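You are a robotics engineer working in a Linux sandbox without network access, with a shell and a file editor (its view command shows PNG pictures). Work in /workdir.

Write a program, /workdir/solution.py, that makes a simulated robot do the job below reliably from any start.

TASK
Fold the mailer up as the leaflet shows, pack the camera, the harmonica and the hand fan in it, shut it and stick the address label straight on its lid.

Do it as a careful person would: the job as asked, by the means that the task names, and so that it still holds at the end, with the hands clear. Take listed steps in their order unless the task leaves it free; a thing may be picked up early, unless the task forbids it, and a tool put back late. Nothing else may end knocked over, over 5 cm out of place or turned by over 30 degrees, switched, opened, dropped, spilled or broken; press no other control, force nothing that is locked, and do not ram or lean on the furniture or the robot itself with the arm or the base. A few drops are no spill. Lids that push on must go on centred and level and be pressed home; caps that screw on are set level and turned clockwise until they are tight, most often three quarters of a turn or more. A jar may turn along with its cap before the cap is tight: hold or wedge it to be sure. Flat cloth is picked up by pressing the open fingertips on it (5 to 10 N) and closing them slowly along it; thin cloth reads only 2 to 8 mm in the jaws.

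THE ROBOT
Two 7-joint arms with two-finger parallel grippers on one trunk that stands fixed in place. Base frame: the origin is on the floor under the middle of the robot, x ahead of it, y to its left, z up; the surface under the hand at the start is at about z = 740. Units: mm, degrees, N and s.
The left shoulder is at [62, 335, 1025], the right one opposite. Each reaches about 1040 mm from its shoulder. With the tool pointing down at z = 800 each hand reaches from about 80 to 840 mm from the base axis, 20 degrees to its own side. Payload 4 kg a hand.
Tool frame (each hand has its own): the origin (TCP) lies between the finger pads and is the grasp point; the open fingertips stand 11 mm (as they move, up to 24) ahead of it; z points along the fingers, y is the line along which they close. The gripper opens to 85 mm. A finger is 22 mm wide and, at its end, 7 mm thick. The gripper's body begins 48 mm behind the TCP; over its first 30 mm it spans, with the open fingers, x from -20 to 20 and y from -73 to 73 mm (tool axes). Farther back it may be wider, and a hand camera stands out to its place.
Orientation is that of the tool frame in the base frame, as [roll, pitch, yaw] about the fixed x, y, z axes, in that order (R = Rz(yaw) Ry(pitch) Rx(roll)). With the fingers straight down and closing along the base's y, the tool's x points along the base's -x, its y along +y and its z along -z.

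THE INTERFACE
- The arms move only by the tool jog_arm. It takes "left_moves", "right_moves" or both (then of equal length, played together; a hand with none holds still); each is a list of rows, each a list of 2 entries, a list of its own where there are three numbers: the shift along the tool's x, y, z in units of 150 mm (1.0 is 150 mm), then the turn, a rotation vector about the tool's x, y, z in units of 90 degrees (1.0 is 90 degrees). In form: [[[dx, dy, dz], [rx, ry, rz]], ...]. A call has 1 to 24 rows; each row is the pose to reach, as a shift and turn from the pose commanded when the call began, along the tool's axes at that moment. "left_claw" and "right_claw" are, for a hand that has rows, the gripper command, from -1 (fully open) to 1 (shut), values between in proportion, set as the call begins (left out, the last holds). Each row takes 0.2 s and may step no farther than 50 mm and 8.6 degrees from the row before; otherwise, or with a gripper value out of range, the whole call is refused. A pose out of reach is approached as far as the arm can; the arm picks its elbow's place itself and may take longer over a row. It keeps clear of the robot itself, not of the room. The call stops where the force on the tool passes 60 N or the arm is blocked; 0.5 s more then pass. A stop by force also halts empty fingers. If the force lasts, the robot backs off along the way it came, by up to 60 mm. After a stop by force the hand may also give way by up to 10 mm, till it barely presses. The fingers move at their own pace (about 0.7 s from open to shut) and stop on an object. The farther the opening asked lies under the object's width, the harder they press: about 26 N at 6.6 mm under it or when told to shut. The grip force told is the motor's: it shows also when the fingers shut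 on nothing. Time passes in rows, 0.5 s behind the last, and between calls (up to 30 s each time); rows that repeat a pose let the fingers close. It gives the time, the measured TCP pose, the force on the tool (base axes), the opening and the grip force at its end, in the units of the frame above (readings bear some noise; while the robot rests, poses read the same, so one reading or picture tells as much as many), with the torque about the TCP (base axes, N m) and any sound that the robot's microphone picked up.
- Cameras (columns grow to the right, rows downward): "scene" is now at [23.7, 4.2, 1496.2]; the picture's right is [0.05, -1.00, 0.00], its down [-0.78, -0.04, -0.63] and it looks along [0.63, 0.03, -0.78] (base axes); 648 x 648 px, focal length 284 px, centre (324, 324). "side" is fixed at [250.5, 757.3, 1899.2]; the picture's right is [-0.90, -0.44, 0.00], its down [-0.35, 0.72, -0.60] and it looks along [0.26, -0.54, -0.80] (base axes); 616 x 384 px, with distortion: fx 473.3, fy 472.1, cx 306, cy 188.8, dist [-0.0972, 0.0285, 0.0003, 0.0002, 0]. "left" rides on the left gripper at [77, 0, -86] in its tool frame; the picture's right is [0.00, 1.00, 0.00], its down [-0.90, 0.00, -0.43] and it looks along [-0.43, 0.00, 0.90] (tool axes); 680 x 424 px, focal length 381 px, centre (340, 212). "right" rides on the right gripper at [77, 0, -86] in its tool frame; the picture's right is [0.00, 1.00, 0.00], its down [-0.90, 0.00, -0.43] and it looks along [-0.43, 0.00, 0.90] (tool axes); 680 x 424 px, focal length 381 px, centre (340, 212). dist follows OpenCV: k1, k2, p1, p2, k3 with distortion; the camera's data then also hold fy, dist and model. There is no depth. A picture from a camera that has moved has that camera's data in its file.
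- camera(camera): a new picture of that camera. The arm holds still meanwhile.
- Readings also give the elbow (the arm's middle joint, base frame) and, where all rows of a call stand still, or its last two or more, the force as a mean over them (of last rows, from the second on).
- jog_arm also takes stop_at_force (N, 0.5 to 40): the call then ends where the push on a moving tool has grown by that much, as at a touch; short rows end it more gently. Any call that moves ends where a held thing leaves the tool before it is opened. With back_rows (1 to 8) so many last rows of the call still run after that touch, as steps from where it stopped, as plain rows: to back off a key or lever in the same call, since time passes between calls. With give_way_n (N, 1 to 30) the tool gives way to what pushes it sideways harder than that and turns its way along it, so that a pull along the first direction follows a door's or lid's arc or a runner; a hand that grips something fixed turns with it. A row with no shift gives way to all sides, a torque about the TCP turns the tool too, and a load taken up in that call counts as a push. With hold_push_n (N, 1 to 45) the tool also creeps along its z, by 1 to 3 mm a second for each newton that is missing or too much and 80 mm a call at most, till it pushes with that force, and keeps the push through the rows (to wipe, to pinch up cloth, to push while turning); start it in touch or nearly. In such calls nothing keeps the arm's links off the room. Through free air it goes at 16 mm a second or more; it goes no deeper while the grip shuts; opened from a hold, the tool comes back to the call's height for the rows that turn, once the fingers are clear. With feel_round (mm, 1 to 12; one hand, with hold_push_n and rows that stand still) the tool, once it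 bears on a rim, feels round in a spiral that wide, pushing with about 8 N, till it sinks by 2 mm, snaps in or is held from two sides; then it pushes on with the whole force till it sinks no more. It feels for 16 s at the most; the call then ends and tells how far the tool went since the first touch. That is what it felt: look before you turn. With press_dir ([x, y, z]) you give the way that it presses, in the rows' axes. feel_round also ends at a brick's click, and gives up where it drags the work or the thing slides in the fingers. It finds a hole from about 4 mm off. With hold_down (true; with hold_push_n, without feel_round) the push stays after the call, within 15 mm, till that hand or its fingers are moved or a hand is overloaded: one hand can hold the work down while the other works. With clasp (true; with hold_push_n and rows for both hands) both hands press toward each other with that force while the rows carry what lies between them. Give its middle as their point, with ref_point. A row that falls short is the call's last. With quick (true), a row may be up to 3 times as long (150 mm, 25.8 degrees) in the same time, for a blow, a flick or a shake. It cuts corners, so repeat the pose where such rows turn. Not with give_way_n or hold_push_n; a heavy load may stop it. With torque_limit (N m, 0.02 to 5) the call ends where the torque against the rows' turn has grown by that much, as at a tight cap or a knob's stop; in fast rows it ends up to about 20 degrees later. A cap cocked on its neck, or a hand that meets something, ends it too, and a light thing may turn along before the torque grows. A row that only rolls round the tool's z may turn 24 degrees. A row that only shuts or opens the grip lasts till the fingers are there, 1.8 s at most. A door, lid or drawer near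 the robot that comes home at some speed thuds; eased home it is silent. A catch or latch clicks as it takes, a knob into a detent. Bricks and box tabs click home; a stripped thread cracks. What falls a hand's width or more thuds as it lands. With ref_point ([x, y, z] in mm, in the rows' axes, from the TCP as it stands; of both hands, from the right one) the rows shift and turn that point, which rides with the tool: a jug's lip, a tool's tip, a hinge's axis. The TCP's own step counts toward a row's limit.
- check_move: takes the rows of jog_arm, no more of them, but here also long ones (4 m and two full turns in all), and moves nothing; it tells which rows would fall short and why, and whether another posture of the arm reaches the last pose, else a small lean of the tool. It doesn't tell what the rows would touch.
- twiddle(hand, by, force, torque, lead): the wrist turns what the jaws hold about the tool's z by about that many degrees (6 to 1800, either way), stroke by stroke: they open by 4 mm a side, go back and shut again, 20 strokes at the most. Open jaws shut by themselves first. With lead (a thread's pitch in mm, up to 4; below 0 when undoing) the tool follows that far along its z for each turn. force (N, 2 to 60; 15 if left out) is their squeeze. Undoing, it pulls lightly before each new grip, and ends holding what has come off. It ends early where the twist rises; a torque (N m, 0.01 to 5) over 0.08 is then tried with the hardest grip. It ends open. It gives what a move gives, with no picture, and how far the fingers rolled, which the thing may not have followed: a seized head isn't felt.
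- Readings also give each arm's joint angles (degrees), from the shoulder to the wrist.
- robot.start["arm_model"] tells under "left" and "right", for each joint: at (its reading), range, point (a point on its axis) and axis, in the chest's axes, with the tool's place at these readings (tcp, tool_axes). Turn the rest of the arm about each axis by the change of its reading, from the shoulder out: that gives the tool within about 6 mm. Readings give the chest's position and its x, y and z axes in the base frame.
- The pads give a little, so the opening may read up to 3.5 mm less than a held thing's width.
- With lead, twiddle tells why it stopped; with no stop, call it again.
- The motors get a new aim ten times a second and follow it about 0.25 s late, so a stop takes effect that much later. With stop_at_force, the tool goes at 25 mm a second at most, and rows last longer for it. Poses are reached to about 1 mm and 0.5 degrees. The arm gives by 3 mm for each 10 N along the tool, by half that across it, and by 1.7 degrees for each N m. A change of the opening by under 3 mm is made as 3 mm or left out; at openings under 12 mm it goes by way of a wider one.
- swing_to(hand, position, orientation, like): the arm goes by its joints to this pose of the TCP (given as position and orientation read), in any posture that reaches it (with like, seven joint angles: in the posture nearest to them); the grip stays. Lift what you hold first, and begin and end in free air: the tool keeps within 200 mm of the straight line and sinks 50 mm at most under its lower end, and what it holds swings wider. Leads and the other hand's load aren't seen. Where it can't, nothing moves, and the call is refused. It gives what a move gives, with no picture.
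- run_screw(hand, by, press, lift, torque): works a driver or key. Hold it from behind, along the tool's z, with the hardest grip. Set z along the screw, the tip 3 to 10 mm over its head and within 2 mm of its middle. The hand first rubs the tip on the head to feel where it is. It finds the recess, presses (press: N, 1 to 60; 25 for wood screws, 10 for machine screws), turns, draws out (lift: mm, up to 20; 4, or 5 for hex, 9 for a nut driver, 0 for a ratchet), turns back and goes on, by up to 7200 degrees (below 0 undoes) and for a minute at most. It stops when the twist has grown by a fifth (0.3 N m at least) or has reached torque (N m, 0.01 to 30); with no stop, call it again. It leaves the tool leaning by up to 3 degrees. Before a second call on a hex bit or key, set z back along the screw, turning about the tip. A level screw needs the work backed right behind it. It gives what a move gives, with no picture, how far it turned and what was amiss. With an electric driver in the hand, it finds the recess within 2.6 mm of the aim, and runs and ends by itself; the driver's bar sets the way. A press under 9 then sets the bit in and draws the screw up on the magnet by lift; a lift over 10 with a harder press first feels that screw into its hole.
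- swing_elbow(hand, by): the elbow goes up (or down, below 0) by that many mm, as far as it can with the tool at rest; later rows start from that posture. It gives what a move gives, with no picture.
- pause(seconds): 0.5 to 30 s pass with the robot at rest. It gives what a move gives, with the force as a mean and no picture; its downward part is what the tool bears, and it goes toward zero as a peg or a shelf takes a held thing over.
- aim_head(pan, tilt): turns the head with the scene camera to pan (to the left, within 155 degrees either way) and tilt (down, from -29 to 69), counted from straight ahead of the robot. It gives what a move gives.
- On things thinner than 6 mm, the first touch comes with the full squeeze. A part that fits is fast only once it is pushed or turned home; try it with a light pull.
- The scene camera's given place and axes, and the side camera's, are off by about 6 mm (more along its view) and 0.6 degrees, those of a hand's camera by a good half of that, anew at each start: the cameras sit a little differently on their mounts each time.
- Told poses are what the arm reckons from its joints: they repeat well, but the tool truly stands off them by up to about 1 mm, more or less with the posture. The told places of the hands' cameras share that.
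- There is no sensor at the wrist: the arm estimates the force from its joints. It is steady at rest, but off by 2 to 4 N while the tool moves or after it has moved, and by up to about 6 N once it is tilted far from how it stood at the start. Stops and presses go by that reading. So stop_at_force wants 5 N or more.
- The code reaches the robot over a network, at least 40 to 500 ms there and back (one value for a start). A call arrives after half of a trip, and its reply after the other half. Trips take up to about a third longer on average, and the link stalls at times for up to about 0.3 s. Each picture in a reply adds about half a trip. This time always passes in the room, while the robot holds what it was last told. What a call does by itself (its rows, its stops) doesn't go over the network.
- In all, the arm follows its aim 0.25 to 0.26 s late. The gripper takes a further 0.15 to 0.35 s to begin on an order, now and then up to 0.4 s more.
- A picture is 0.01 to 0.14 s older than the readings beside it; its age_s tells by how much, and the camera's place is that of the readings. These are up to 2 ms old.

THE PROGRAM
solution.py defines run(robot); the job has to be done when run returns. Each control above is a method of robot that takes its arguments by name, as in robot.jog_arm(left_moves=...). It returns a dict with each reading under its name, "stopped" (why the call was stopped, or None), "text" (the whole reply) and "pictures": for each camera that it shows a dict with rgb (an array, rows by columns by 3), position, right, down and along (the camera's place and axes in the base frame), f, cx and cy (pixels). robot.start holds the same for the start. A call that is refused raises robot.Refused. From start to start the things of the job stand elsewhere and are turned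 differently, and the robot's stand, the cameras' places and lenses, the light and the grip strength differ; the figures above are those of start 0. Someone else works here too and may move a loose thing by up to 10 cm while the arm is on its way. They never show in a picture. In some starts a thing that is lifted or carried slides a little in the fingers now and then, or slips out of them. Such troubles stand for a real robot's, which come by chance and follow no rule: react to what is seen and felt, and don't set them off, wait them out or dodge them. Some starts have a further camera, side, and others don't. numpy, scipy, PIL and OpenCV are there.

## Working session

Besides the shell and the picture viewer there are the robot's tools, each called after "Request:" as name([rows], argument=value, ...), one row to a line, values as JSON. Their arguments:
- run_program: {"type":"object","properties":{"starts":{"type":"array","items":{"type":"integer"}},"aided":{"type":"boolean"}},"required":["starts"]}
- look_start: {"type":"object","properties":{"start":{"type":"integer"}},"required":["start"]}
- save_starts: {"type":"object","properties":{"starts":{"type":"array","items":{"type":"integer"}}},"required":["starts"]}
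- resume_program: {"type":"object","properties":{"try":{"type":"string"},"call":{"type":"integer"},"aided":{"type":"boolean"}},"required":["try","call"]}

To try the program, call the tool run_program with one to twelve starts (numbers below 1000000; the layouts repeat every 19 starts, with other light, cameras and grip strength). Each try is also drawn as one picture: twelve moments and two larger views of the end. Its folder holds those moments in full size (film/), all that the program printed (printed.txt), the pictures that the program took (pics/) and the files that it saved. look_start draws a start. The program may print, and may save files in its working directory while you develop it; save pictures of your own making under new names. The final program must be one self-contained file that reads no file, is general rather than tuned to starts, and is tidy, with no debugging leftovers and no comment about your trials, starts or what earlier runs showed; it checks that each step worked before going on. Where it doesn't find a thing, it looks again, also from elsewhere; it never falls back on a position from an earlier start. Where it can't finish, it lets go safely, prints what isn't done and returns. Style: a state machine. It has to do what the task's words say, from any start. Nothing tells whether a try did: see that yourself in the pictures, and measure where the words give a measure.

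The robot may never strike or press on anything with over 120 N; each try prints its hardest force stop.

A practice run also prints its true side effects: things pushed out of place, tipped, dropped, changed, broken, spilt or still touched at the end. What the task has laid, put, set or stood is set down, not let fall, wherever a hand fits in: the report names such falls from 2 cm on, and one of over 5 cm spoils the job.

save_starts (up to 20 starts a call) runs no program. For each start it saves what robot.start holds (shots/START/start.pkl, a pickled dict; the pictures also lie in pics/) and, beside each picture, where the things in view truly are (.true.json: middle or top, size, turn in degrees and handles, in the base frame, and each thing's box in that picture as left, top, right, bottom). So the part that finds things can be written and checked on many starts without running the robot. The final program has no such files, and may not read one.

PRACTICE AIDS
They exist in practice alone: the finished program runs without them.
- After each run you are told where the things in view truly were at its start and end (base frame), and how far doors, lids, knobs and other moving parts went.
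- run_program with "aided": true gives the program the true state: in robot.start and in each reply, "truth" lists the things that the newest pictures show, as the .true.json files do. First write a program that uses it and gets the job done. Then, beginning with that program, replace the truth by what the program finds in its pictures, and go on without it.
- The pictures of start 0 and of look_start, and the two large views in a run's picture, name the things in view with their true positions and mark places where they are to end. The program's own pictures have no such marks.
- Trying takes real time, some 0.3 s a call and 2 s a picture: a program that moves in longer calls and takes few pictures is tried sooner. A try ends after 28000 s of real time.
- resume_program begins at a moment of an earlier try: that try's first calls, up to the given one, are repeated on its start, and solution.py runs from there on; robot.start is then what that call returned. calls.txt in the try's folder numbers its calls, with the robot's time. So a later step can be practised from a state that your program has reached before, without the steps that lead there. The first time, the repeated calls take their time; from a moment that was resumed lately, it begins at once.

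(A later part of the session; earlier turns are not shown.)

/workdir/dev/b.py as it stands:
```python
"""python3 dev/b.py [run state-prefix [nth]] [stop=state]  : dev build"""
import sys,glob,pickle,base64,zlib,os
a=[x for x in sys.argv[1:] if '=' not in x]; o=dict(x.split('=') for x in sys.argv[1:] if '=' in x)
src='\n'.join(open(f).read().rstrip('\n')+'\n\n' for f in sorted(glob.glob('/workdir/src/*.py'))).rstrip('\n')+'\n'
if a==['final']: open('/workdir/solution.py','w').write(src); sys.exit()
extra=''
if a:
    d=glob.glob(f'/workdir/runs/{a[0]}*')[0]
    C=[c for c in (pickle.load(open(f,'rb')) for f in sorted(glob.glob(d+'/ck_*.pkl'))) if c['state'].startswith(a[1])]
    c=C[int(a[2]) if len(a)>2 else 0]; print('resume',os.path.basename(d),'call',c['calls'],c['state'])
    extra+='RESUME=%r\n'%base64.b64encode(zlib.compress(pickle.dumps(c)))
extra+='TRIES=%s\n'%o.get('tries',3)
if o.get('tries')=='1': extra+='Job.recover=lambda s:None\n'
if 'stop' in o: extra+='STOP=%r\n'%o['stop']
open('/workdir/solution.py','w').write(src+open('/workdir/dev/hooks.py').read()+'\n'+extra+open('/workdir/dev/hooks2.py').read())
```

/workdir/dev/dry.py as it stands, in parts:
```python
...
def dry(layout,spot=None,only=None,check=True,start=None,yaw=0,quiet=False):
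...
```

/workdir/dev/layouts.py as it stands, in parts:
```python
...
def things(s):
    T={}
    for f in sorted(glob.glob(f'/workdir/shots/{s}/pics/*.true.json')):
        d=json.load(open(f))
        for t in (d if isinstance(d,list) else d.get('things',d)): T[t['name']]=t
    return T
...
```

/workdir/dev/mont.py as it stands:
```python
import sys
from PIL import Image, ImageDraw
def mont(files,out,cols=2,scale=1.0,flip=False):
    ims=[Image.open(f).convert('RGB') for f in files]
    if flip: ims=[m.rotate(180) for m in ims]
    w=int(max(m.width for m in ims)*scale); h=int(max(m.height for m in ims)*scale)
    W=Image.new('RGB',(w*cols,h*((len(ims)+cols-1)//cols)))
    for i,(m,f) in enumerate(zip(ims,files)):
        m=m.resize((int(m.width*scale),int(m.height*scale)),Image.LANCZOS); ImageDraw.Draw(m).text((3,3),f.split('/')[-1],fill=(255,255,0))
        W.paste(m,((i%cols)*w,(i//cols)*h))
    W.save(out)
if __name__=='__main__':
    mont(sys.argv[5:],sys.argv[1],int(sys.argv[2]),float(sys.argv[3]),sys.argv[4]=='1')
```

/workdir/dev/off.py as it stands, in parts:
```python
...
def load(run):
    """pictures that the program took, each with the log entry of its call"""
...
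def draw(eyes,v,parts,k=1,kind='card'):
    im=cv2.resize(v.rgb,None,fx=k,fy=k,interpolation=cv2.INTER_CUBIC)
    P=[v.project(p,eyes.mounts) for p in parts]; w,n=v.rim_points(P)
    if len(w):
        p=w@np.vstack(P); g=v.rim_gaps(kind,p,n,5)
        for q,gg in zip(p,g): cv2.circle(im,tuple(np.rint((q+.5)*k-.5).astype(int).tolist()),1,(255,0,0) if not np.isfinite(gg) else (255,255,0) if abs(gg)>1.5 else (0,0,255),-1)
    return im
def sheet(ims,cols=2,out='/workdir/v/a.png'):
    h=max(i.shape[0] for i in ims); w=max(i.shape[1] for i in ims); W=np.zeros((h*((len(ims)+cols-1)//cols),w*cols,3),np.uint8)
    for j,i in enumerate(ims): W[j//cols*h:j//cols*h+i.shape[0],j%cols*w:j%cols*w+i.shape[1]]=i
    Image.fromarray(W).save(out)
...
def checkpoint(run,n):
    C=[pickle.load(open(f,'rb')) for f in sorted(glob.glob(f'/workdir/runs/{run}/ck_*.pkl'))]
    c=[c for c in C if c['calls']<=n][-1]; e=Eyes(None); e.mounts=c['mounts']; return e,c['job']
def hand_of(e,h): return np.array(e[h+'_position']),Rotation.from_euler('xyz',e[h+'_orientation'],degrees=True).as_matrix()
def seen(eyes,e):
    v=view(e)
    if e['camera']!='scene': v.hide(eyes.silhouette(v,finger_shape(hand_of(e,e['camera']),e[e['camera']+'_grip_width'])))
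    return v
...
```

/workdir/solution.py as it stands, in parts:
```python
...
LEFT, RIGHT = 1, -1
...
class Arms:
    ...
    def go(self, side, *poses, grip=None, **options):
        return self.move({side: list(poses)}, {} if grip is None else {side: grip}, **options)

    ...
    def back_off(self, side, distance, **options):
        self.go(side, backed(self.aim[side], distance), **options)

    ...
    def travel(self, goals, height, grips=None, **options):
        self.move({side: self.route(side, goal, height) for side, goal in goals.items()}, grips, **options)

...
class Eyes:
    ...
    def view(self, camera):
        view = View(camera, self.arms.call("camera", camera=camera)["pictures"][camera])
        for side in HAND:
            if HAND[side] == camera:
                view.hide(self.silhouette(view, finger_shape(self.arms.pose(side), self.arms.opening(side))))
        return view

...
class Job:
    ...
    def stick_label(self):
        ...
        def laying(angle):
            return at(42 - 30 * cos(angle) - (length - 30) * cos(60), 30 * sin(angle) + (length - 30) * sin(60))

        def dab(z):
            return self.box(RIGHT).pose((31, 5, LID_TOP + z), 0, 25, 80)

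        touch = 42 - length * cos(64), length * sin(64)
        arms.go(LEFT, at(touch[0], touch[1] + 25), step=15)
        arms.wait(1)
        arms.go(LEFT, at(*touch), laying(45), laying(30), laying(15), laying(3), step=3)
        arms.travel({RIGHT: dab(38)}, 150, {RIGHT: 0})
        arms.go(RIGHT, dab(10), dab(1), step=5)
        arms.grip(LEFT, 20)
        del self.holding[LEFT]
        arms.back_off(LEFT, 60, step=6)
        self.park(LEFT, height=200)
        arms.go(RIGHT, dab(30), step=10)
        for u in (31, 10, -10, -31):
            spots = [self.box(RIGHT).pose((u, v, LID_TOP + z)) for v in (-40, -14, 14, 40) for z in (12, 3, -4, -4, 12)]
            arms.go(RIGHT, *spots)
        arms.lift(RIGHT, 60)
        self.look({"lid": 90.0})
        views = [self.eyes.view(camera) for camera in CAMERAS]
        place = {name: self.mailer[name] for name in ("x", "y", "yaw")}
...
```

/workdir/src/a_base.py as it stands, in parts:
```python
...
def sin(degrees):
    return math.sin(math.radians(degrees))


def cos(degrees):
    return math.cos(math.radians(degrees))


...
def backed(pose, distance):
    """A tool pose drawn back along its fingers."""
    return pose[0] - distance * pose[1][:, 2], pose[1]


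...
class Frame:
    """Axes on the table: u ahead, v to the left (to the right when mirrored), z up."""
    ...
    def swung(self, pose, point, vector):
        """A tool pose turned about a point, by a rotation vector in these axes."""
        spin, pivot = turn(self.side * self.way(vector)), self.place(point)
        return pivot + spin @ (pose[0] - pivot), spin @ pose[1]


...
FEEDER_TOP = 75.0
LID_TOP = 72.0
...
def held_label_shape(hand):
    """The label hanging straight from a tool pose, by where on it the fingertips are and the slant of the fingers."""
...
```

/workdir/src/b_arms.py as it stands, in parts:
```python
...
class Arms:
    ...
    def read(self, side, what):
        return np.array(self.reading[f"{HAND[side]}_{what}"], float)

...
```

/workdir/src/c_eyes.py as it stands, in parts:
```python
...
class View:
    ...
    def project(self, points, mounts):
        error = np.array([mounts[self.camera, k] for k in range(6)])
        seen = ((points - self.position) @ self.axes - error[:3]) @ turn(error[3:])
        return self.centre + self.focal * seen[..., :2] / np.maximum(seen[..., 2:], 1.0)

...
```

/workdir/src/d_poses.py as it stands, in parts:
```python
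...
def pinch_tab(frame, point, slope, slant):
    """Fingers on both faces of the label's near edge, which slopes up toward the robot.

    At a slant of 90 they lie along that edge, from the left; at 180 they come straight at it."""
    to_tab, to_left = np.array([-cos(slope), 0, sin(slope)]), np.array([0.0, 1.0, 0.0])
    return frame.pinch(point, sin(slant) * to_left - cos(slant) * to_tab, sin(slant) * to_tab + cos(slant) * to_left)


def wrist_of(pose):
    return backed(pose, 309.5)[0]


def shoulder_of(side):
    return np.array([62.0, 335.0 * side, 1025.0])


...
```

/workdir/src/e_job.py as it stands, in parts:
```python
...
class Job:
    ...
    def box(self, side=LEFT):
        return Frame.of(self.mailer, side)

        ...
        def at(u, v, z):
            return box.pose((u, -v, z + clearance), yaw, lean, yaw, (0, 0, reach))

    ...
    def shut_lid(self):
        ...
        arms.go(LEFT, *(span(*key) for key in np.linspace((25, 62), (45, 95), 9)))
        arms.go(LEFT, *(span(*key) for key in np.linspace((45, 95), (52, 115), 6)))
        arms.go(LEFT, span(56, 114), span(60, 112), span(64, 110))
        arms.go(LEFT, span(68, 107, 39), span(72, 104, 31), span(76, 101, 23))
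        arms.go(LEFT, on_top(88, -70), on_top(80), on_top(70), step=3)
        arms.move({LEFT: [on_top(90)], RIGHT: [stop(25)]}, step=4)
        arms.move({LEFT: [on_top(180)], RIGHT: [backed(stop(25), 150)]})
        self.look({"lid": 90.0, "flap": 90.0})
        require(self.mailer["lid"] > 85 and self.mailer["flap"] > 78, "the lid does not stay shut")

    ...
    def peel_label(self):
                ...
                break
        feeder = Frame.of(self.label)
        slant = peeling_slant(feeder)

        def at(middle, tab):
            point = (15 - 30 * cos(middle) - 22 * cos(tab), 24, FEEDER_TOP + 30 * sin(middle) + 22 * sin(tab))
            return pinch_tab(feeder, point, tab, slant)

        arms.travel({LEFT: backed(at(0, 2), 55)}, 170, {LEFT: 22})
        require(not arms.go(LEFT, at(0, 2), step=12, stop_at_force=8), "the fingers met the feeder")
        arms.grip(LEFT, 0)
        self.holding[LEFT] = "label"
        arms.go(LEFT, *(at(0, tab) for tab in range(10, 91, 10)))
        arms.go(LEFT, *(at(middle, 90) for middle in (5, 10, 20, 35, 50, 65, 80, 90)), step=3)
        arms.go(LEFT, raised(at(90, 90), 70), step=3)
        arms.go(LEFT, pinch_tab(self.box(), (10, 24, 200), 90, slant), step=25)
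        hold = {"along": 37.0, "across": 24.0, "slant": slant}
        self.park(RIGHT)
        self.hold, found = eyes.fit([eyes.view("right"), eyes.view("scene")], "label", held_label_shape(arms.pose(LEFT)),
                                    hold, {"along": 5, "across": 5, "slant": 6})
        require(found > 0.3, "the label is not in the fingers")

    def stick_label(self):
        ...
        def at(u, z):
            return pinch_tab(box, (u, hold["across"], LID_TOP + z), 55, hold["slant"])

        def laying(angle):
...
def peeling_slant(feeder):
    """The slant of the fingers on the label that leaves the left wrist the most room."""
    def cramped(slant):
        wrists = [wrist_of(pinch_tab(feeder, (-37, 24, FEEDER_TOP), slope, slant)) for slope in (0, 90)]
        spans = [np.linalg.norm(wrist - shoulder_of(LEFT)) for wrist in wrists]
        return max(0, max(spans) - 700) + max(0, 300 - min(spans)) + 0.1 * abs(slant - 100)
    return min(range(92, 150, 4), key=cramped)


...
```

View /workdir/runs/066_start18/film.png

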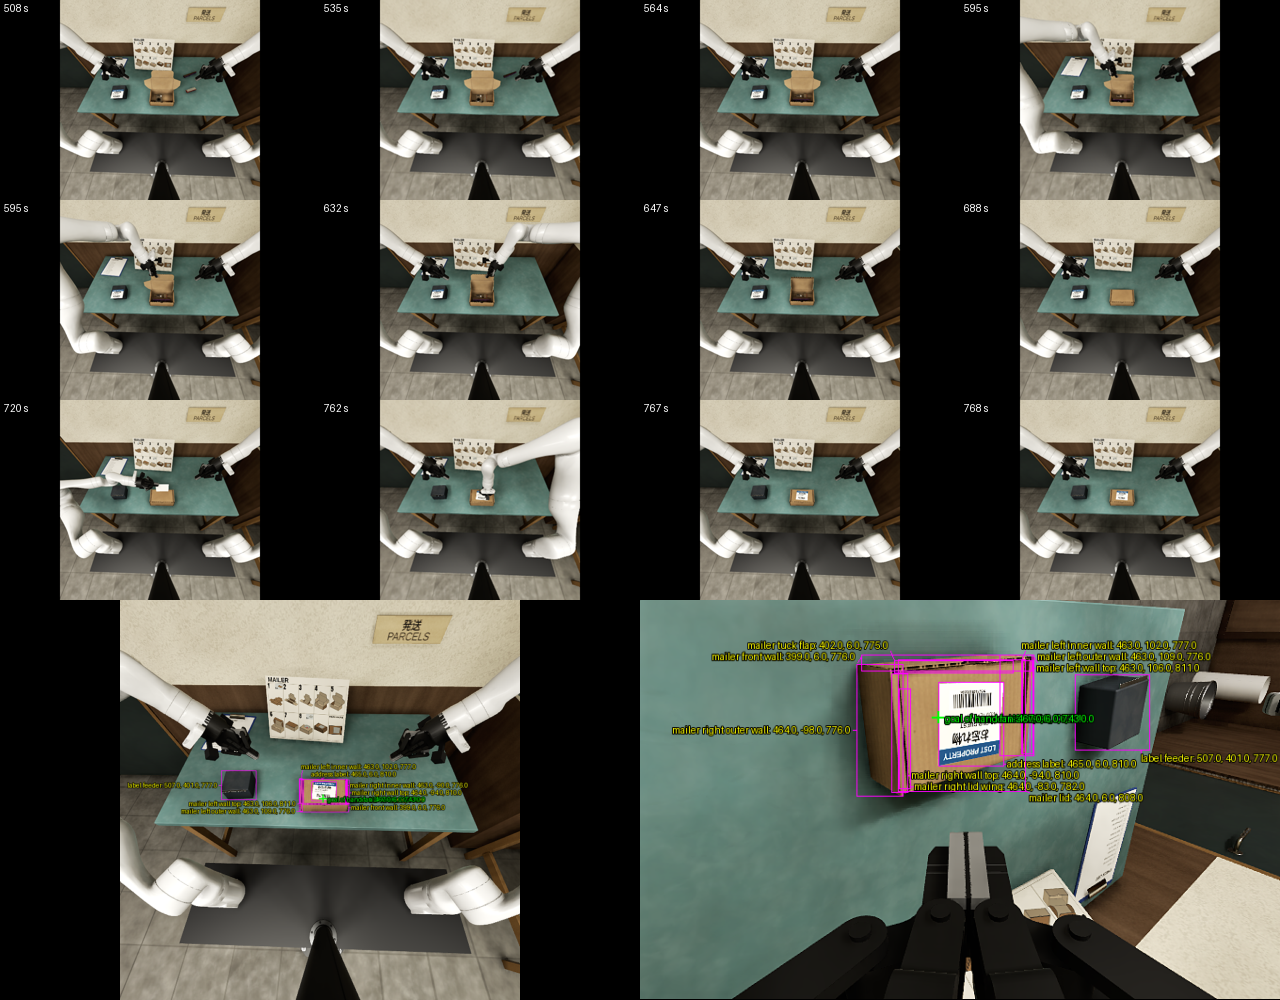

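```bash
cd /workdir && python3 dev/lg.py 066 364 389 "address label,lid" | cut -c1-150; cat > dev/t_lab.py <<'E'
exec(open('/workdir/dev/off.py').read())
run=sys.argv[1]+'*'; cams,L=load(run)
C=[pickle.load(open(f,'rb')) for f in sorted(glob.glob(f'/workdir/runs/{run}/ck_*.pkl'))]
c=[c for c in C if c['state'].startswith('stick')][0]; eyes,job=checkpoint(run,c['calls']); print(job['hold'],job['label']); ims=[]
for e in cams:
    if c['calls']-2<e['n']<=c['calls']:
        v=seen(eyes,e); parts=held_label_shape(hand_of(e,'left'))(job['hold']); im=draw(eyes,v,parts,2,'label'); p=(v.project(parts[0],eyes.mounts).mean(0)*2).astype(int)
        ims.append(im[max(0,p[1]-220):p[1]+220,max(0,p[0]-300):p[0]+300])
        w=cv2.resize(np.dstack([v.white*255]*3).astype('u1'),None,fx=2,fy=2); ims.append(w[max(0,p[1]-220):p[1]+220,max(0,p[0]-300):p[0]+300])
sheet(ims)
E
python3 dev/t_lab.py 066
```

```text
364 jog L(-54 385 185) w84.8 f(-0 -1 -0) M(-1 -2 1 -0) lid=89 address label(8 390 75 -85) 
366 jog L(-44 465 76) w22.4 f(-2 3 -0) M(-1 -2 1 -0) lid=89 address label(8 390 75 -85) 
367 jog L(-32 411 76) w22.4 f(-3 3 -1) M(-1 -2 1 -0) lid=89 address label(8 390 75 -85) 
368 jog L(-32 412 76) w0.4 f(-2 4 0) M(-1 -2 1 -0) lid=89 address label(8 390 76 -85) 
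369 jog L(-9 413 97) w0.4 f(-4 2 -0) M(-1 -2 1 -0) lid=89 address label(9 390 90 -85) 
370 jog L(20 415 127) w0.4 f(-4 2 -2) M(-1 -2 1 -0) lid=89 address label(36 390 105 -87) 
371 jog L(20 415 197) w0.4 f(-2 3 -2) M(-1 -2 1 -0) lid=89 address label(22 389 160 -86) 
372 jog L(9 24 200) w0.4 f(-3 3 -0) M(-1 -2 1 -0) lid=89 address label(9 -2 163 -90) 
375 jog L(5 23 172) w0.4 f(-2 2 -0) M(-1 -2 1 -0) lid=89 address label(21 -2 138 -95) 
376 pau M(-1 -2 1 -0) lid=89 address label(21 -2 138 -95) 
377 jog L(-14 22 120) w0.4 f(-2 3 -0) M(-1 -2 1 -0) lid=89 address label(11 -3 99 -90) 
378 jog L(-14 22 120) w0.4 f(-2 1 0) R(31 -4 109) w0.0 f(0 0 1) M(-1 -2 1 -0) lid=89 address label(11 -2 99 -90) 
379 jog L(-14 22 119) w0.4 f(-1 1 -1) R(31 -4 76) w0.0 f(-3 -2 7) M(-1 -2 1 -0) lid=89 address label(11 -3 98 -96) 
380 jog L(-15 22 120) w20.0 f(-3 1 0) R(31 -4 74) w0.0 f(-2 -1 5) M(-1 -2 1 -0) lid=89 address label(0 -3 88 -94) 
381 jog L(-22 81 130) w20.0 f(-3 1 -0) M(-1 -2 1 -0) lid=89 address label(0 -2 75 -94) 
382 jog L(-24 215 300) w0.0 f(-2 0 -2) M(-1 -2 1 -0) lid=89 address label(1 -2 75 -94) 
383 jog R(31 -5 102) w0.0 f(-0 -1 3) M(-1 -2 1 -0) lid=89 address label(1 -2 74 -94) 
384 jog R(31 -39 84) w0.0 f(-1 1 2) M(-1 -2 1 -0) lid=91 address label(1 -2 70 -94) 
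385 jog R(10 -39 83) w0.0 f(-0 2 -0) M(-1 -2 1 -0) lid=92 address label(1 -2 70 -94) 
386 jog R(-10 -39 83) w0.0 f(-1 2 2) M(-1 -2 1 -0) lid=92 address label(1 -2 70 -94) 
387 jog R(-30 -40 83) w0.0 f(0 0 0) M(-1 -2 1 -0) lid=92 address label(1 -2 70 -94) 
388 jog R(-30 -39 144) w0.0 f(0 1 2) M(-1 -2 1 -0) lid=92 address label(1 -2 70 -94) 
389 jog R(-26 -214 300) w0.0 f(-0 -1 2) M(-1 -2 1 -0) lid=92 address label(1 -2 70 -94) 
{'along': np.float64(38.64501260447482), 'across': np.float64(22.047074762508483), 'slant': np.float64(101.89702779155955)} {'x': np.float64(468.3001729335776), 'y': np.float64(398.6857576170998), 'yaw': np.float64(4.68548624537533)}
```

View /workdir/v/a.png

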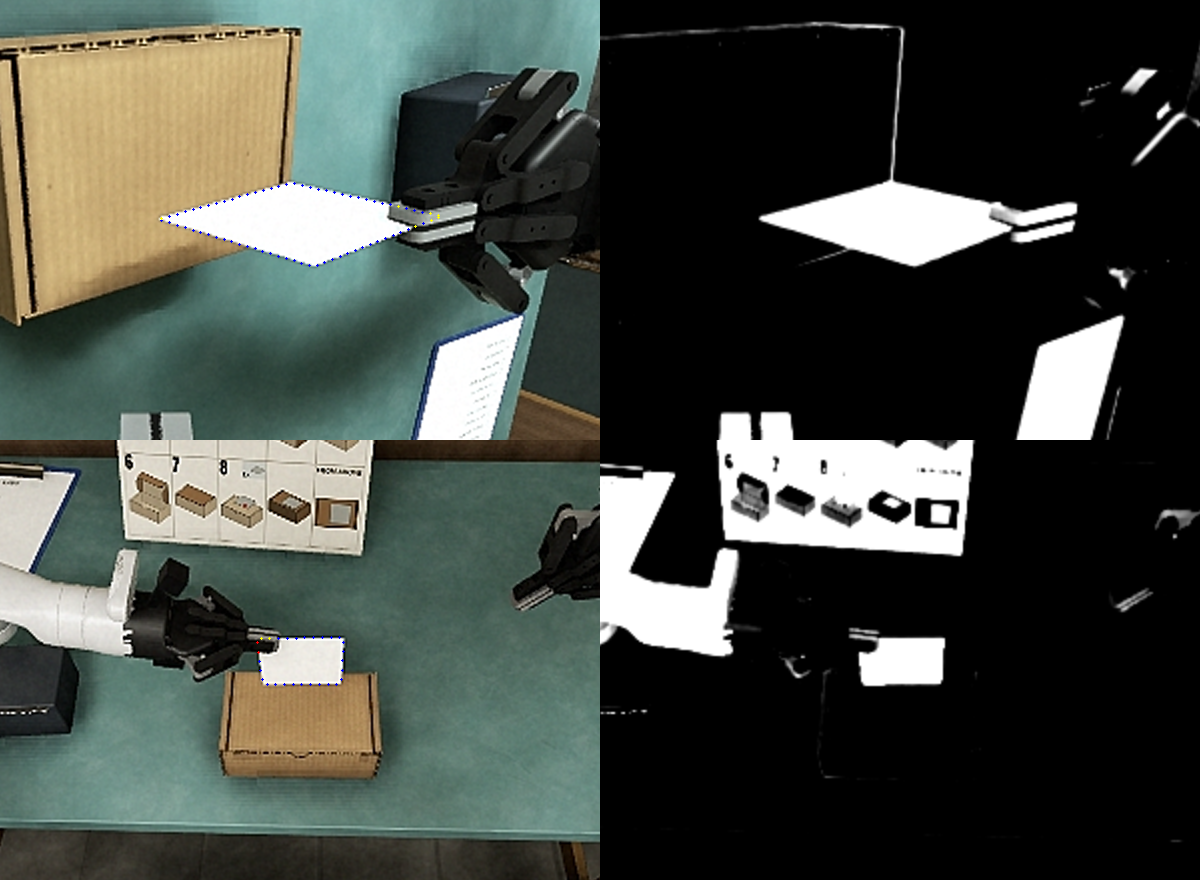

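```bash
cd /workdir && python3 - <<'E'
s=open('src/e_job.py').read()
s=s.replace("22 * cos(tab), 24, FEEDER_TOP","22 * cos(tab), 0, FEEDER_TOP").replace("backed(at(0, 2), 55)","backed(at(0, 2), 78)").replace("(10, 24, 200), 90, slant","(10, 0, 200), 90, slant").replace('"across": 24.0','"across": 0.0').replace("(-37, 24, FEEDER_TOP)","(-37, 0, FEEDER_TOP)").replace("range(92, 150, 4)","range(100, 150, 4)").replace("0.1 * abs(slant - 100)","0.1 * slant")
s=s.replace('self.mailer["lid"] > 85 and self.mailer["flap"] > 78','self.mailer["lid"] > 79 and self.mailer["flap"] > 70')
open('src/e_job.py','w').write(s)
E
python3 - <<'E'
exec(open('/workdir/dev/dry.py').read().split("if __name__")[0])
for s in range(19):
    T=things(s); t=T['address label']; F=Frame(*t['centre'][:2],t['yaw']+90); sl=peeling_slant(F)
    print(s,t['centre'][:2],t['yaw']+90,sl,[int(np.linalg.norm(wrist_of(backed(pinch_tab(F,(-37,0,75),slope,sl),b))-shoulder_of(1))) for slope,b in ((0,78),(0,0),(90,0))],end=' | ')
E
python3 dev/b.py 066 "peel" tries=1
```

```text
0 [480.0, 370.0] -12.0 100 [638, 583, 598] | 1 [597.0, 216.0] 11.0 100 [483, 471, 501] | 2 [595.0, 304.0] 4.0 100 [578, 548, 577] | 3 [560.0, 243.0] 18.0 100 [429, 417, 444] | 4 [385.0, 234.0] -12.0 100 [485, 436, 448] | 5 [535.0, 439.0] -10.0 100 [712, 657, 674] | 6 [676.0, 193.0] 1.0 100 [600, 584, 619] | 7 [444.0, 424.0] 6.0 100 [573, 522, 538] | 8 [353.0, 381.0] -28.0 100 [632, 565, 564] | 9 [401.0, 359.0] 10.0 100 [483, 435, 447] | 10 [414.0, 405.0] 22.0 100 [467, 423, 437] | 11 [663.0, 395.0] -19.0 140 [591, 572, 694] | 12 [521.0, 295.0] 32.0 100 [357, 348, 367] | 13 [713.0, 365.0] -4.0 128 [575, 567, 697] | 14 [453.0, 379.0] -16.0 100 [646, 587, 599] | 15 [555.0, 316.0] 19.0 100 [468, 447, 473] | 16 [529.0, 433.0] 20.0 100 [539, 504, 529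] | 17 [618.0, 420.0] 19.0 100 [578, 553, 584] | 18 [469.0, 398.0] 5.0 100 [568, 520, 538] | resume 066_start18 call 363 peel the label
```

Request:
resume_program(try="066_start18", call=363, aided=true)

```text
start 18: the program ran to its end; ended at 721 s after 12 calls; force stops 0; side effects: none; picture: runs/067_start18/film.png
truly, at the start (base frame, mm): mailer middle [478.0, 45.0, 741.0], turned -92.0 degrees; camera middle [452.0, -350.0, 750.0], turned 123.0 degrees; mailer inside top [482.0, 45.0, 743.0], turned -92.0 degrees; harmonica middle [566.0, -276.0, 749.0], turned -61.0 degrees; hand fan middle [787.0, -295.0, 748.0], turned 117.0 degrees; address label middle [469.0, 398.0, 815.0], turned -85.0 degrees; mailer left wall top middle [485.0, 220.0, 741.0], turned to 0.0 degrees (shut 90.0, open 0.0); mailer left outer wall middle [484.0, 183.0, 741.0], turned to 0.0 degrees (shut 90.0, open 0.0); mailer left inner wall middle [487.0, 258.0, 741.0], turned to 0.0 degrees (shut 90.0, open 0.0); mailer right inner wall middle [470.0, -168.0, 741.0], turned to 0.0 degrees (shut 90.0, open 0.0); mailer left back ear middle [580.0, 170.0, 741.0], turned to 0.0 degrees (shut 90.0, open 0.0); mailer right wall top middle [471.0, -131.0, 741.0], turned to 0.0 degrees (shut 90.0, open 0.0); mailer left front ear middle [386.0, 177.0, 741.0], turned to -0.0 degrees (shut 90.0, open 0.0); label feeder middle [507.0, 401.0, 777.0], turned -85.0 degrees; mailer right outer wall middle [473.0, -93.0, 741.0], turned to 0.0 degrees (shut 90.0, open 0.0); mailer back wall middle [577.0, 41.0, 741.0], turned to -0.0 degrees (shut 90.0, open 0.0)
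truly, at the end (base frame, mm): mailer middle [463.0, 6.0, 741.0], turned -90.0 degrees; camera middle [461.0, 34.0, 753.0], turned -180.0 degrees; mailer inside top [467.0, 6.0, 743.0], turned -90.0 degrees; harmonica middle [465.0, -26.0, 752.0], turned 1.0 degrees; address label middle [469.0, 398.0, 815.0], turned -85.0 degrees; mailer lid middle [463.0, 6.0, 811.0], turned to 88.8 degrees (shut 90.0, open 0.0); mailer left wall top middle [463.0, 106.0, 811.0], turned to 87.1 degrees (shut 90.0, open 0.0); mailer left lid wing middle [462.0, 96.0, 785.0], turned to 93.3 degrees (shut 90.0, open 0.0); mailer back wall middle [526.0, 6.0, 776.0], turned to 91.1 degrees (shut 90.0, open 0.0); mailer left inner wall middle [463.0, 102.0, 777.0], turned to 92.3 degrees (shut 90.0, open 0.0); mailer tuck flap middle [401.0, 6.0, 780.0], turned to 90.9 degrees (shut 90.0, open 0.0); mailer right wall top middle [463.0, -94.0, 810.0], turned to 93.2 degrees (shut 90.0, open 0.0); mailer left outer wall middle [463.0, 109.0, 776.0], turned to 89.6 degrees (shut 90.0, open 0.0); mailer front wall middle [399.0, 6.0, 776.0], turned to 89.2 degrees (shut 90.0, open 0.0); mailer right lid wing middle [463.0, -84.0, 785.0], turned to 95.8 degrees (shut 90.0, open 0.0); mailer right inner wall middle [463.0, -91.0, 776.0], turned to 86.2 degrees (shut 90.0, open 0.0)
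truly, parts that move: mailer left wall top turns from 90 (shut) to 0 (open) degrees: 0 at the start, 0 to 87.1 on the way, 87.1 at the end; mailer left outer wall turns from 90 (shut) to 0 (open) degrees: 0 at the start, 0 to 89.6 on the way, 89.6 at the end; mailer left inner wall turns from 90 (shut) to 0 (open) degrees: 0 at the start, 0 to 92.3 on the way, 92.3 at the end; mailer right inner wall turns from 90 (shut) to 0 (open) degrees: 0 at the start, 0 to 86.2 on the way, 86.2 at the end; mailer left back ear turns from 90 (shut) to 0 (open) degrees: 0 at the start, 0 to 89.6 on the way, 89.6 at the end; mailer right wall top turns from 90 (shut) to 0 (open) degrees: 0 at the start, 0 to 93.2 on the way, 93.2 at the end; mailer left front ear turns from 90 (shut) to 0 (open) degrees: -0 at the start, -0 to -0 on the way, -0 at the end; mailer right outer wall turns from 90 (shut) to 0 (open) degrees: 0 at the start, 0 to 89.6 on the way, 89.6 at the end
  TROUBLE #375 the label is not in the fingers
Stopped because the label is not in the fingers. Not done: peel the label, stick the label on, find the things, make room, raise t
FAILS ['peel the label: the label is not in the fingers']
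```

```bash
cd /workdir && python3 dev/lg.py 067 364 385 "address label,label feeder" | cut -c1-150
```

```text
364 jog L(-54 385 184) w84.8 f(0 1 1) R(-20 -213 300) w0.0 f(0 -2 2) M(-1 -2 1 -0) address label(8 390 75 -85) label feeder(46 392 37 -85) 
366 jog L(-49 463 76) w22.4 f(-2 3 -1) M(-1 -2 1 -0) address label(8 390 75 -85) label feeder(46 392 37 -85) 
367 jog L(-30 388 76) w22.4 f(-3 4 -2) M(-1 -2 1 -0) address label(8 390 75 -85) label feeder(46 392 37 -85) 
368 jog L(-30 388 76) w0.4 f(-4 3 -1) M(-1 -2 1 -0) address label(8 390 76 -85) label feeder(46 392 37 -85) 
369 jog L(-8 390 97) w0.4 f(-5 2 1) M(-1 -2 1 -0) address label(10 390 90 -85) label feeder(46 392 37 -85) 
370 jog L(20 391 127) w1.5 f(-9 2 -5) M(-1 -2 1 -0) address label(24 391 101 -85) label feeder(52 392 46 -85) 
371 jog L(23 392 136) w0.0 f(-2 2 -2) M(-1 -2 1 -0) address label(8 390 75 -85) label feeder(46 392 37 -85) stopped in row 3 (left hand): the held thi
372 jog L(22 391 198) w0.0 f(-3 2 -2) M(-1 -2 1 -0) address label(8 390 75 -85) label feeder(46 392 37 -85) 
373 jog L(11 0 200) w0.0 f(-0 2 -1) M(-1 -2 1 -0) address label(8 390 75 -85) 
```

```bash
cd /workdir && python3 - <<'E'
s=open('src/e_job.py').read()
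s=s.replace("22 * cos(tab), 0, FEEDER_TOP","22 * cos(tab), 24, FEEDER_TOP").replace("backed(at(0, 2), 78)","backed(at(0, 2), 55)").replace("(10, 0, 200), 90, slant","(10, 24, 200), 90, slant").replace('"across": 0.0','"across": 24.0').replace("(-37, 0, FEEDER_TOP)","(-37, 24, FEEDER_TOP)")
s=s.replace('''            return pinch_tab(box, (u, hold["across"], LID_TOP + z), 55, hold["slant"])
''','''            """The fingers are turned against the twist of a label that hangs by one side."""
            pose = pinch_tab(box, (u, hold["across"], LID_TOP + z), 55, hold["slant"])
            return box.swung(pose, (u, 0, LID_TOP + z), (-4.5 * cos(60), 0, 4.5 * sin(60)))
''')
open('src/e_job.py','w').write(s)
E
python3 dev/b.py 066 "peel" tries=1
```

```text
resume 066_start18 call 363 peel the label
```

Request:
resume_program(try="066_start18", call=363, aided=true)

```text
start 18: the program ran to its end; ended at 768 s after 32 calls; force stops 0; side effects: none; picture: runs/068_start18/film.png
truly, at the start (base frame, mm): mailer middle [478.0, 45.0, 741.0], turned -92.0 degrees; camera middle [452.0, -350.0, 750.0], turned 123.0 degrees; mailer inside top [482.0, 45.0, 743.0], turned -92.0 degrees; harmonica middle [566.0, -276.0, 749.0], turned -61.0 degrees; hand fan middle [787.0, -295.0, 748.0], turned 117.0 degrees; address label middle [469.0, 398.0, 815.0], turned -85.0 degrees; mailer left wall top middle [485.0, 220.0, 741.0], turned to 0.0 degrees (shut 90.0, open 0.0); mailer left outer wall middle [484.0, 183.0, 741.0], turned to 0.0 degrees (shut 90.0, open 0.0); mailer left inner wall middle [487.0, 258.0, 741.0], turned to 0.0 degrees (shut 90.0, open 0.0); mailer right inner wall middle [470.0, -168.0, 741.0], turned to 0.0 degrees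 (shut 90.0, open 0.0); mailer left back ear middle [580.0, 170.0, 741.0], turned to 0.0 degrees (shut 90.0, open 0.0); mailer right wall top middle [471.0, -131.0, 741.0], turned to 0.0 degrees (shut 90.0, open 0.0); mailer left front ear middle [386.0, 177.0, 741.0], turned to -0.0 degrees (shut 90.0, open 0.0); label feeder middle [507.0, 401.0, 777.0], turned -85.0 degrees; mailer right outer wall middle [473.0, -93.0, 741.0], turned to 0.0 degrees (shut 90.0, open 0.0); mailer back wall middle [577.0, 41.0, 741.0], turned to -0.0 degrees (shut 90.0, open 0.0)
truly, at the end (base frame, mm): address label middle [468.0, 9.0, 810.0], turned -93.0 degrees; mailer right wall top middle [463.0, -94.0, 810.0], turned to 93.1 degrees (shut 90.0, open 0.0); mailer left wall top middle [463.0, 106.0, 811.0], turned to 87.1 degrees (shut 90.0, open 0.0); mailer right outer wall middle [463.0, -98.0, 776.0], turned to 89.6 degrees (shut 90.0, open 0.0); mailer right lid wing middle [464.0, -83.0, 782.0], turned to 95.8 degrees (shut 90.0, open 0.0); mailer right inner wall middle [463.0, -90.0, 776.0], turned to 86.3 degrees (shut 90.0, open 0.0); mailer left outer wall middle [462.0, 109.0, 776.0], turned to 89.6 degrees (shut 90.0, open 0.0); mailer left lid wing middle [464.0, 96.0, 782.0], turned to 93.3 degrees (shut 90.0, open 0.0); mailer left inner wall middle [463.0, 102.0, 777.0], turned to 92.3 degrees (shut 90.0, open 0.0); label feeder middle [507.0, 401.0, 777.0], turned -85.0 degrees; mailer lid middle [464.0, 6.0, 808.0], turned to 91.5 degrees (shut 90.0, open 0.0); mailer front wall middle [399.0, 6.0, 776.0], turned to 89.4 degrees (shut 90.0, open 0.0); mailer tuck flap middle [402.0, 6.0, 775.0], turned to 88.1 degrees (shut 90.0, open 0.0); mailer back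 wall middle [527.0, 6.0, 776.0], turned to 90.6 degrees (shut 90.0, open 0.0)
truly, parts that move: mailer left wall top turns from 90 (shut) to 0 (open) degrees: 0 at the start, 0 to 87.1 on the way, 87.1 at the end; mailer left outer wall turns from 90 (shut) to 0 (open) degrees: 0 at the start, 0 to 89.6 on the way, 89.6 at the end; mailer left inner wall turns from 90 (shut) to 0 (open) degrees: 0 at the start, 0 to 92.3 on the way, 92.3 at the end; mailer right inner wall turns from 90 (shut) to 0 (open) degrees: 0 at the start, 0 to 86.3 on the way, 86.3 at the end; mailer left back ear turns from 90 (shut) to 0 (open) degrees: 0 at the start, 0 to 0 on the way, 0 at the end; mailer right wall top turns from 90 (shut) to 0 (open) degrees: 0 at the start, 0 to 93.2 on the way, 93.1 at the end; mailer left front ear turns from 90 (shut) to 0 (open) degrees: -0 at the start, -0 to -0 on the way, -0 at the end; mailer right outer wall turns from 90 (shut) to 0 (open) degrees: 0 at the start, 0 to 89.6 on the way, 89.6 at the end
stick the label on #374 t718
  #392 [463 8 0.4] lid=86(92) Rwing=95 Rtop=90(93) Rinner=90(86)
FAILS []
```

```bash
cd /workdir && python3 dev/lg.py 068 368 385 "address label,label feeder" | cut -c1-150
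```

```text
368 jog L(-31 411 76) w0.4 f(-3 5 0) address label(8 390 76 -85) label feeder(46 392 37 -85) 
369 jog L(-9 413 98) w0.4 f(-3 1 2) address label(9 390 90 -85) label feeder(46 392 37 -85) 
370 jog L(20 416 127) w0.4 f(-3 2 -1) address label(37 390 104 -86) label feeder(46 392 37 -85) 
371 jog L(21 415 197) w0.4 f(-2 2 -1) address label(22 390 159 -86) label feeder(46 392 37 -85) 
372 jog L(10 24 200) w0.4 f(-4 1 -1) address label(9 -2 161 -90) label feeder(46 392 37 -85) 
375 jog L(3 25 171) w0.4 f(-1 2 -0) address label(22 -0 138 -91) label feeder(46 392 37 -85) 
376 pau address label(22 -1 138 -91) label feeder(46 392 37 -85) 
377 jog L(-16 24 118) w0.4 f(-3 2 0) address label(13 -0 98 -87) label feeder(46 392 37 -85) 
378 jog L(-16 24 118) w0.4 f(-3 2 -2) R(31 -5 110) w0.0 f(-0 0 2) address label(13 -0 98 -87) label feeder(46 392 37 -85) 
379 jog R(30 -4 76) w0.0 f(-1 -2 7) address label(13 1 98 -94) label feeder(46 392 37 -85) 
380 jog L(-16 24 119) w20.0 f(-3 1 -1) R(31 -5 74) w0.0 f(-1 -1 5) address label(4 1 76 -93) label feeder(46 392 37 -85) 
381 jog L(-27 83 126) w20.0 f(-2 1 -1) address label(4 1 75 -93) label feeder(46 392 37 -85) 
382 jog L(-24 215 301) w0.0 f(-2 2 -1) address label(4 1 75 -93) label feeder(46 392 37 -85) 
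383 jog R(31 -5 102) w0.0 f(-1 -0 0) address label(4 1 75 -93) label feeder(46 392 37 -85) 
384 jog L(-24 215 301) w0.0 f(-1 1 -0) R(30 -41 84) w0.0 f(-0 1 2) address label(5 1 71 -93) label feeder(46 392 37 -85) 
385 jog R(10 -40 84) w0.0 f(0 0 0) address label(5 1 70 -93) label feeder(46 392 37 -85) 
```

```bash
cd /workdir && python3 dev/b.py 068 "stick" tries=1 && python3 - <<'E'
s=open('solution.py').read()
s=s.replace('''        arms.go(LEFT, at(*touch), laying(45), laying(30), laying(15), laying(3), step=3)
''','''        arms.travel({RIGHT: self.box(RIGHT).pose((85, 90, 150), 0, 50, 90)}, 150)
        for pose in (at(*touch), laying(45), laying(30), laying(15), laying(3)):
            arms.go(LEFT, pose, step=3); self.eyes.view("right")
''').replace('''        arms.go(RIGHT, dab(10), dab(1), step=5)
''','''        arms.go(RIGHT, dab(10), step=5); self.eyes.view("right")
        arms.go(RIGHT, dab(1), step=5); self.eyes.view("right")
''').replace('''        arms.back_off(LEFT, 60, step=6)
''','''        self.eyes.view("right"); raise SystemExit
''')
open('solution.py','w').write(s)
E
```

```text
resume 068_start18 call 374 stick the label on
```

Request:
resume_program(try="068_start18", call=374, aided=true)

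```text
start 18: the program ran to its end; ended at 742 s after 20 calls; force stops 0; side effects: return label is still touched; return box lid is still touched; picture: runs/069_start18/film.png
truly, at the start (base frame, mm): mailer middle [478.0, 45.0, 741.0], turned -92.0 degrees; camera middle [452.0, -350.0, 750.0], turned 123.0 degrees; mailer inside top [482.0, 45.0, 743.0], turned -92.0 degrees; harmonica middle [566.0, -276.0, 749.0], turned -61.0 degrees; hand fan middle [787.0, -295.0, 748.0], turned 117.0 degrees; address label middle [469.0, 398.0, 815.0], turned -85.0 degrees; mailer left wall top middle [485.0, 220.0, 741.0], turned to 0.0 degrees (shut 90.0, open 0.0); mailer left outer wall middle [484.0, 183.0, 741.0], turned to 0.0 degrees (shut 90.0, open 0.0); mailer left inner wall middle [487.0, 258.0, 741.0], turned to 0.0 degrees (shut 90.0, open 0.0); mailer right inner wall middle [470.0, -168.0, 741.0], turned to 0.0 degrees (shut 90.0, open 0.0); mailer left back ear middle [580.0, 170.0, 741.0], turned to 0.0 degrees (shut 90.0, open 0.0); mailer right wall top middle [471.0, -131.0, 741.0], turned to 0.0 degrees (shut 90.0, open 0.0); mailer left front ear middle [386.0, 177.0, 741.0], turned to -0.0 degrees (shut 90.0, open 0.0); label feeder middle [507.0, 401.0, 777.0], turned -85.0 degrees; mailer right outer wall middle [473.0, -93.0, 741.0], turned to 0.0 degrees (shut 90.0, open 0.0); mailer back wall middle [577.0, 41.0, 741.0], turned to -0.0 degrees (shut 90.0, open 0.0)
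truly, at the end (base frame, mm): address label middle [466.0, 8.0, 815.0], turned -92.0 degrees; mailer lid middle [463.0, 6.0, 811.0], turned to 88.7 degrees (shut 90.0, open 0.0); mailer back wall middle [526.0, 6.0, 776.0], turned to 91.1 degrees (shut 90.0, open 0.0); mailer left wall top middle [462.0, 106.0, 811.0], turned to 87.1 degrees (shut 90.0, open 0.0); mailer left lid wing middle [462.0, 96.0, 785.0], turned to 93.3 degrees (shut 90.0, open 0.0); mailer right wall top middle [463.0, -94.0, 810.0], turned to 93.2 degrees (shut 90.0, open 0.0); mailer right lid wing middle [463.0, -83.0, 785.0], turned to 95.8 degrees (shut 90.0, open 0.0); mailer left inner wall middle [463.0, 102.0, 777.0], turned to 92.3 degrees (shut 90.0, open 0.0); mailer left outer wall middle [462.0, 109.0, 776.0], turned to 89.6 degrees (shut 90.0, open 0.0); mailer tuck flap middle [401.0, 6.0, 780.0], turned to 90.9 degrees (shut 90.0, open 0.0); mailer right inner wall middle [463.0, -90.0, 776.0], turned to 86.2 degrees (shut 90.0, open 0.0); mailer front wall middle [398.0, 6.0, 776.0], turned to 89.2 degrees (shut 90.0, open 0.0); mailer right outer wall middle [463.0, -98.0, 776.0], turned to 89.6 degrees (shut 90.0, open 0.0); label feeder middle [507.0, 401.0, 777.0], turned -85.0 degrees
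truly, parts that move: mailer left wall top turns from 90 (shut) to 0 (open) degrees: 0 at the start, 0 to 87.1 on the way, 87.1 at the end; mailer left outer wall turns from 90 (shut) to 0 (open) degrees: 0 at the start, 0 to 89.6 on the way, 89.6 at the end; mailer left inner wall turns from 90 (shut) to 0 (open) degrees: 0 at the start, 0 to 92.3 on the way, 92.3 at the end; mailer right inner wall turns from 90 (shut) to 0 (open) degrees: 0 at the start, 0 to 86.2 on the way, 86.2 at the end; mailer left back ear turns from 90 (shut) to 0 (open) degrees: 0 at the start, 0 to 0 on the way, 0 at the end; mailer right wall top turns from 90 (shut) to 0 (open) degrees: 0 at the start, 0 to 93.2 on the way, 93.2 at the end; mailer left front ear turns from 90 (shut) to 0 (open) degrees: -0 at the start, -0 to -0 on the way, -0 at the end; mailer right outer wall turns from 90 (shut) to 0 (open) degrees: 0 at the start, 0 to 89.6 on the way, 89.6 at the end
stick the label on #374 t719
FAILS []
```

```bash
cd /workdir && python3 dev/lg.py 069 368 399 "address label" | cut -c1-150; python3 dev/mont.py v/a.png 3 0.66 0 runs/069*/pics/*.png
```

```text
375 jog L(4 24 171) w0.4 f(-1 2 -0) R(-20 -213 300) w0.0 f(1 -1 3) address label(22 -1 138 -91) 
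376 pau address label(22 -1 138 -91) 
377 jog R(85 -90 150) w0.0 f(-1 -2 2) address label(22 -1 138 -91) 
378 jog L(4 24 146) w0.4 f(-3 2 0) address label(23 -1 112 -91) 
380 jog L(-8 24 139) w0.4 f(-2 3 0) address label(17 -1 108 -90) 
382 jog L(-12 24 132) w0.4 f(-2 1 2) address label(14 -1 105 -89) 
384 jog L(-16 24 125) w0.4 f(-3 2 1) address label(13 -1 101 -88) 
386 jog L(-16 24 119) w0.4 f(-2 2 -0) address label(14 -0 98 -87) 
388 jog R(31 -4 110) w0.0 f(-1 -0 4) address label(14 -0 98 -87) 
389 jog R(31 -5 82) w0.0 f(-0 -0 2) address label(12 -0 98 -93) 
391 jog L(-15 24 118) w0.4 f(-0 1 -3) R(31 -5 76) w0.0 f(1 -1 6) address label(12 -0 98 -94) 
393 jog L(-17 24 119) w20.0 f(-2 1 -2) address label(3 -0 87 -92) 
```

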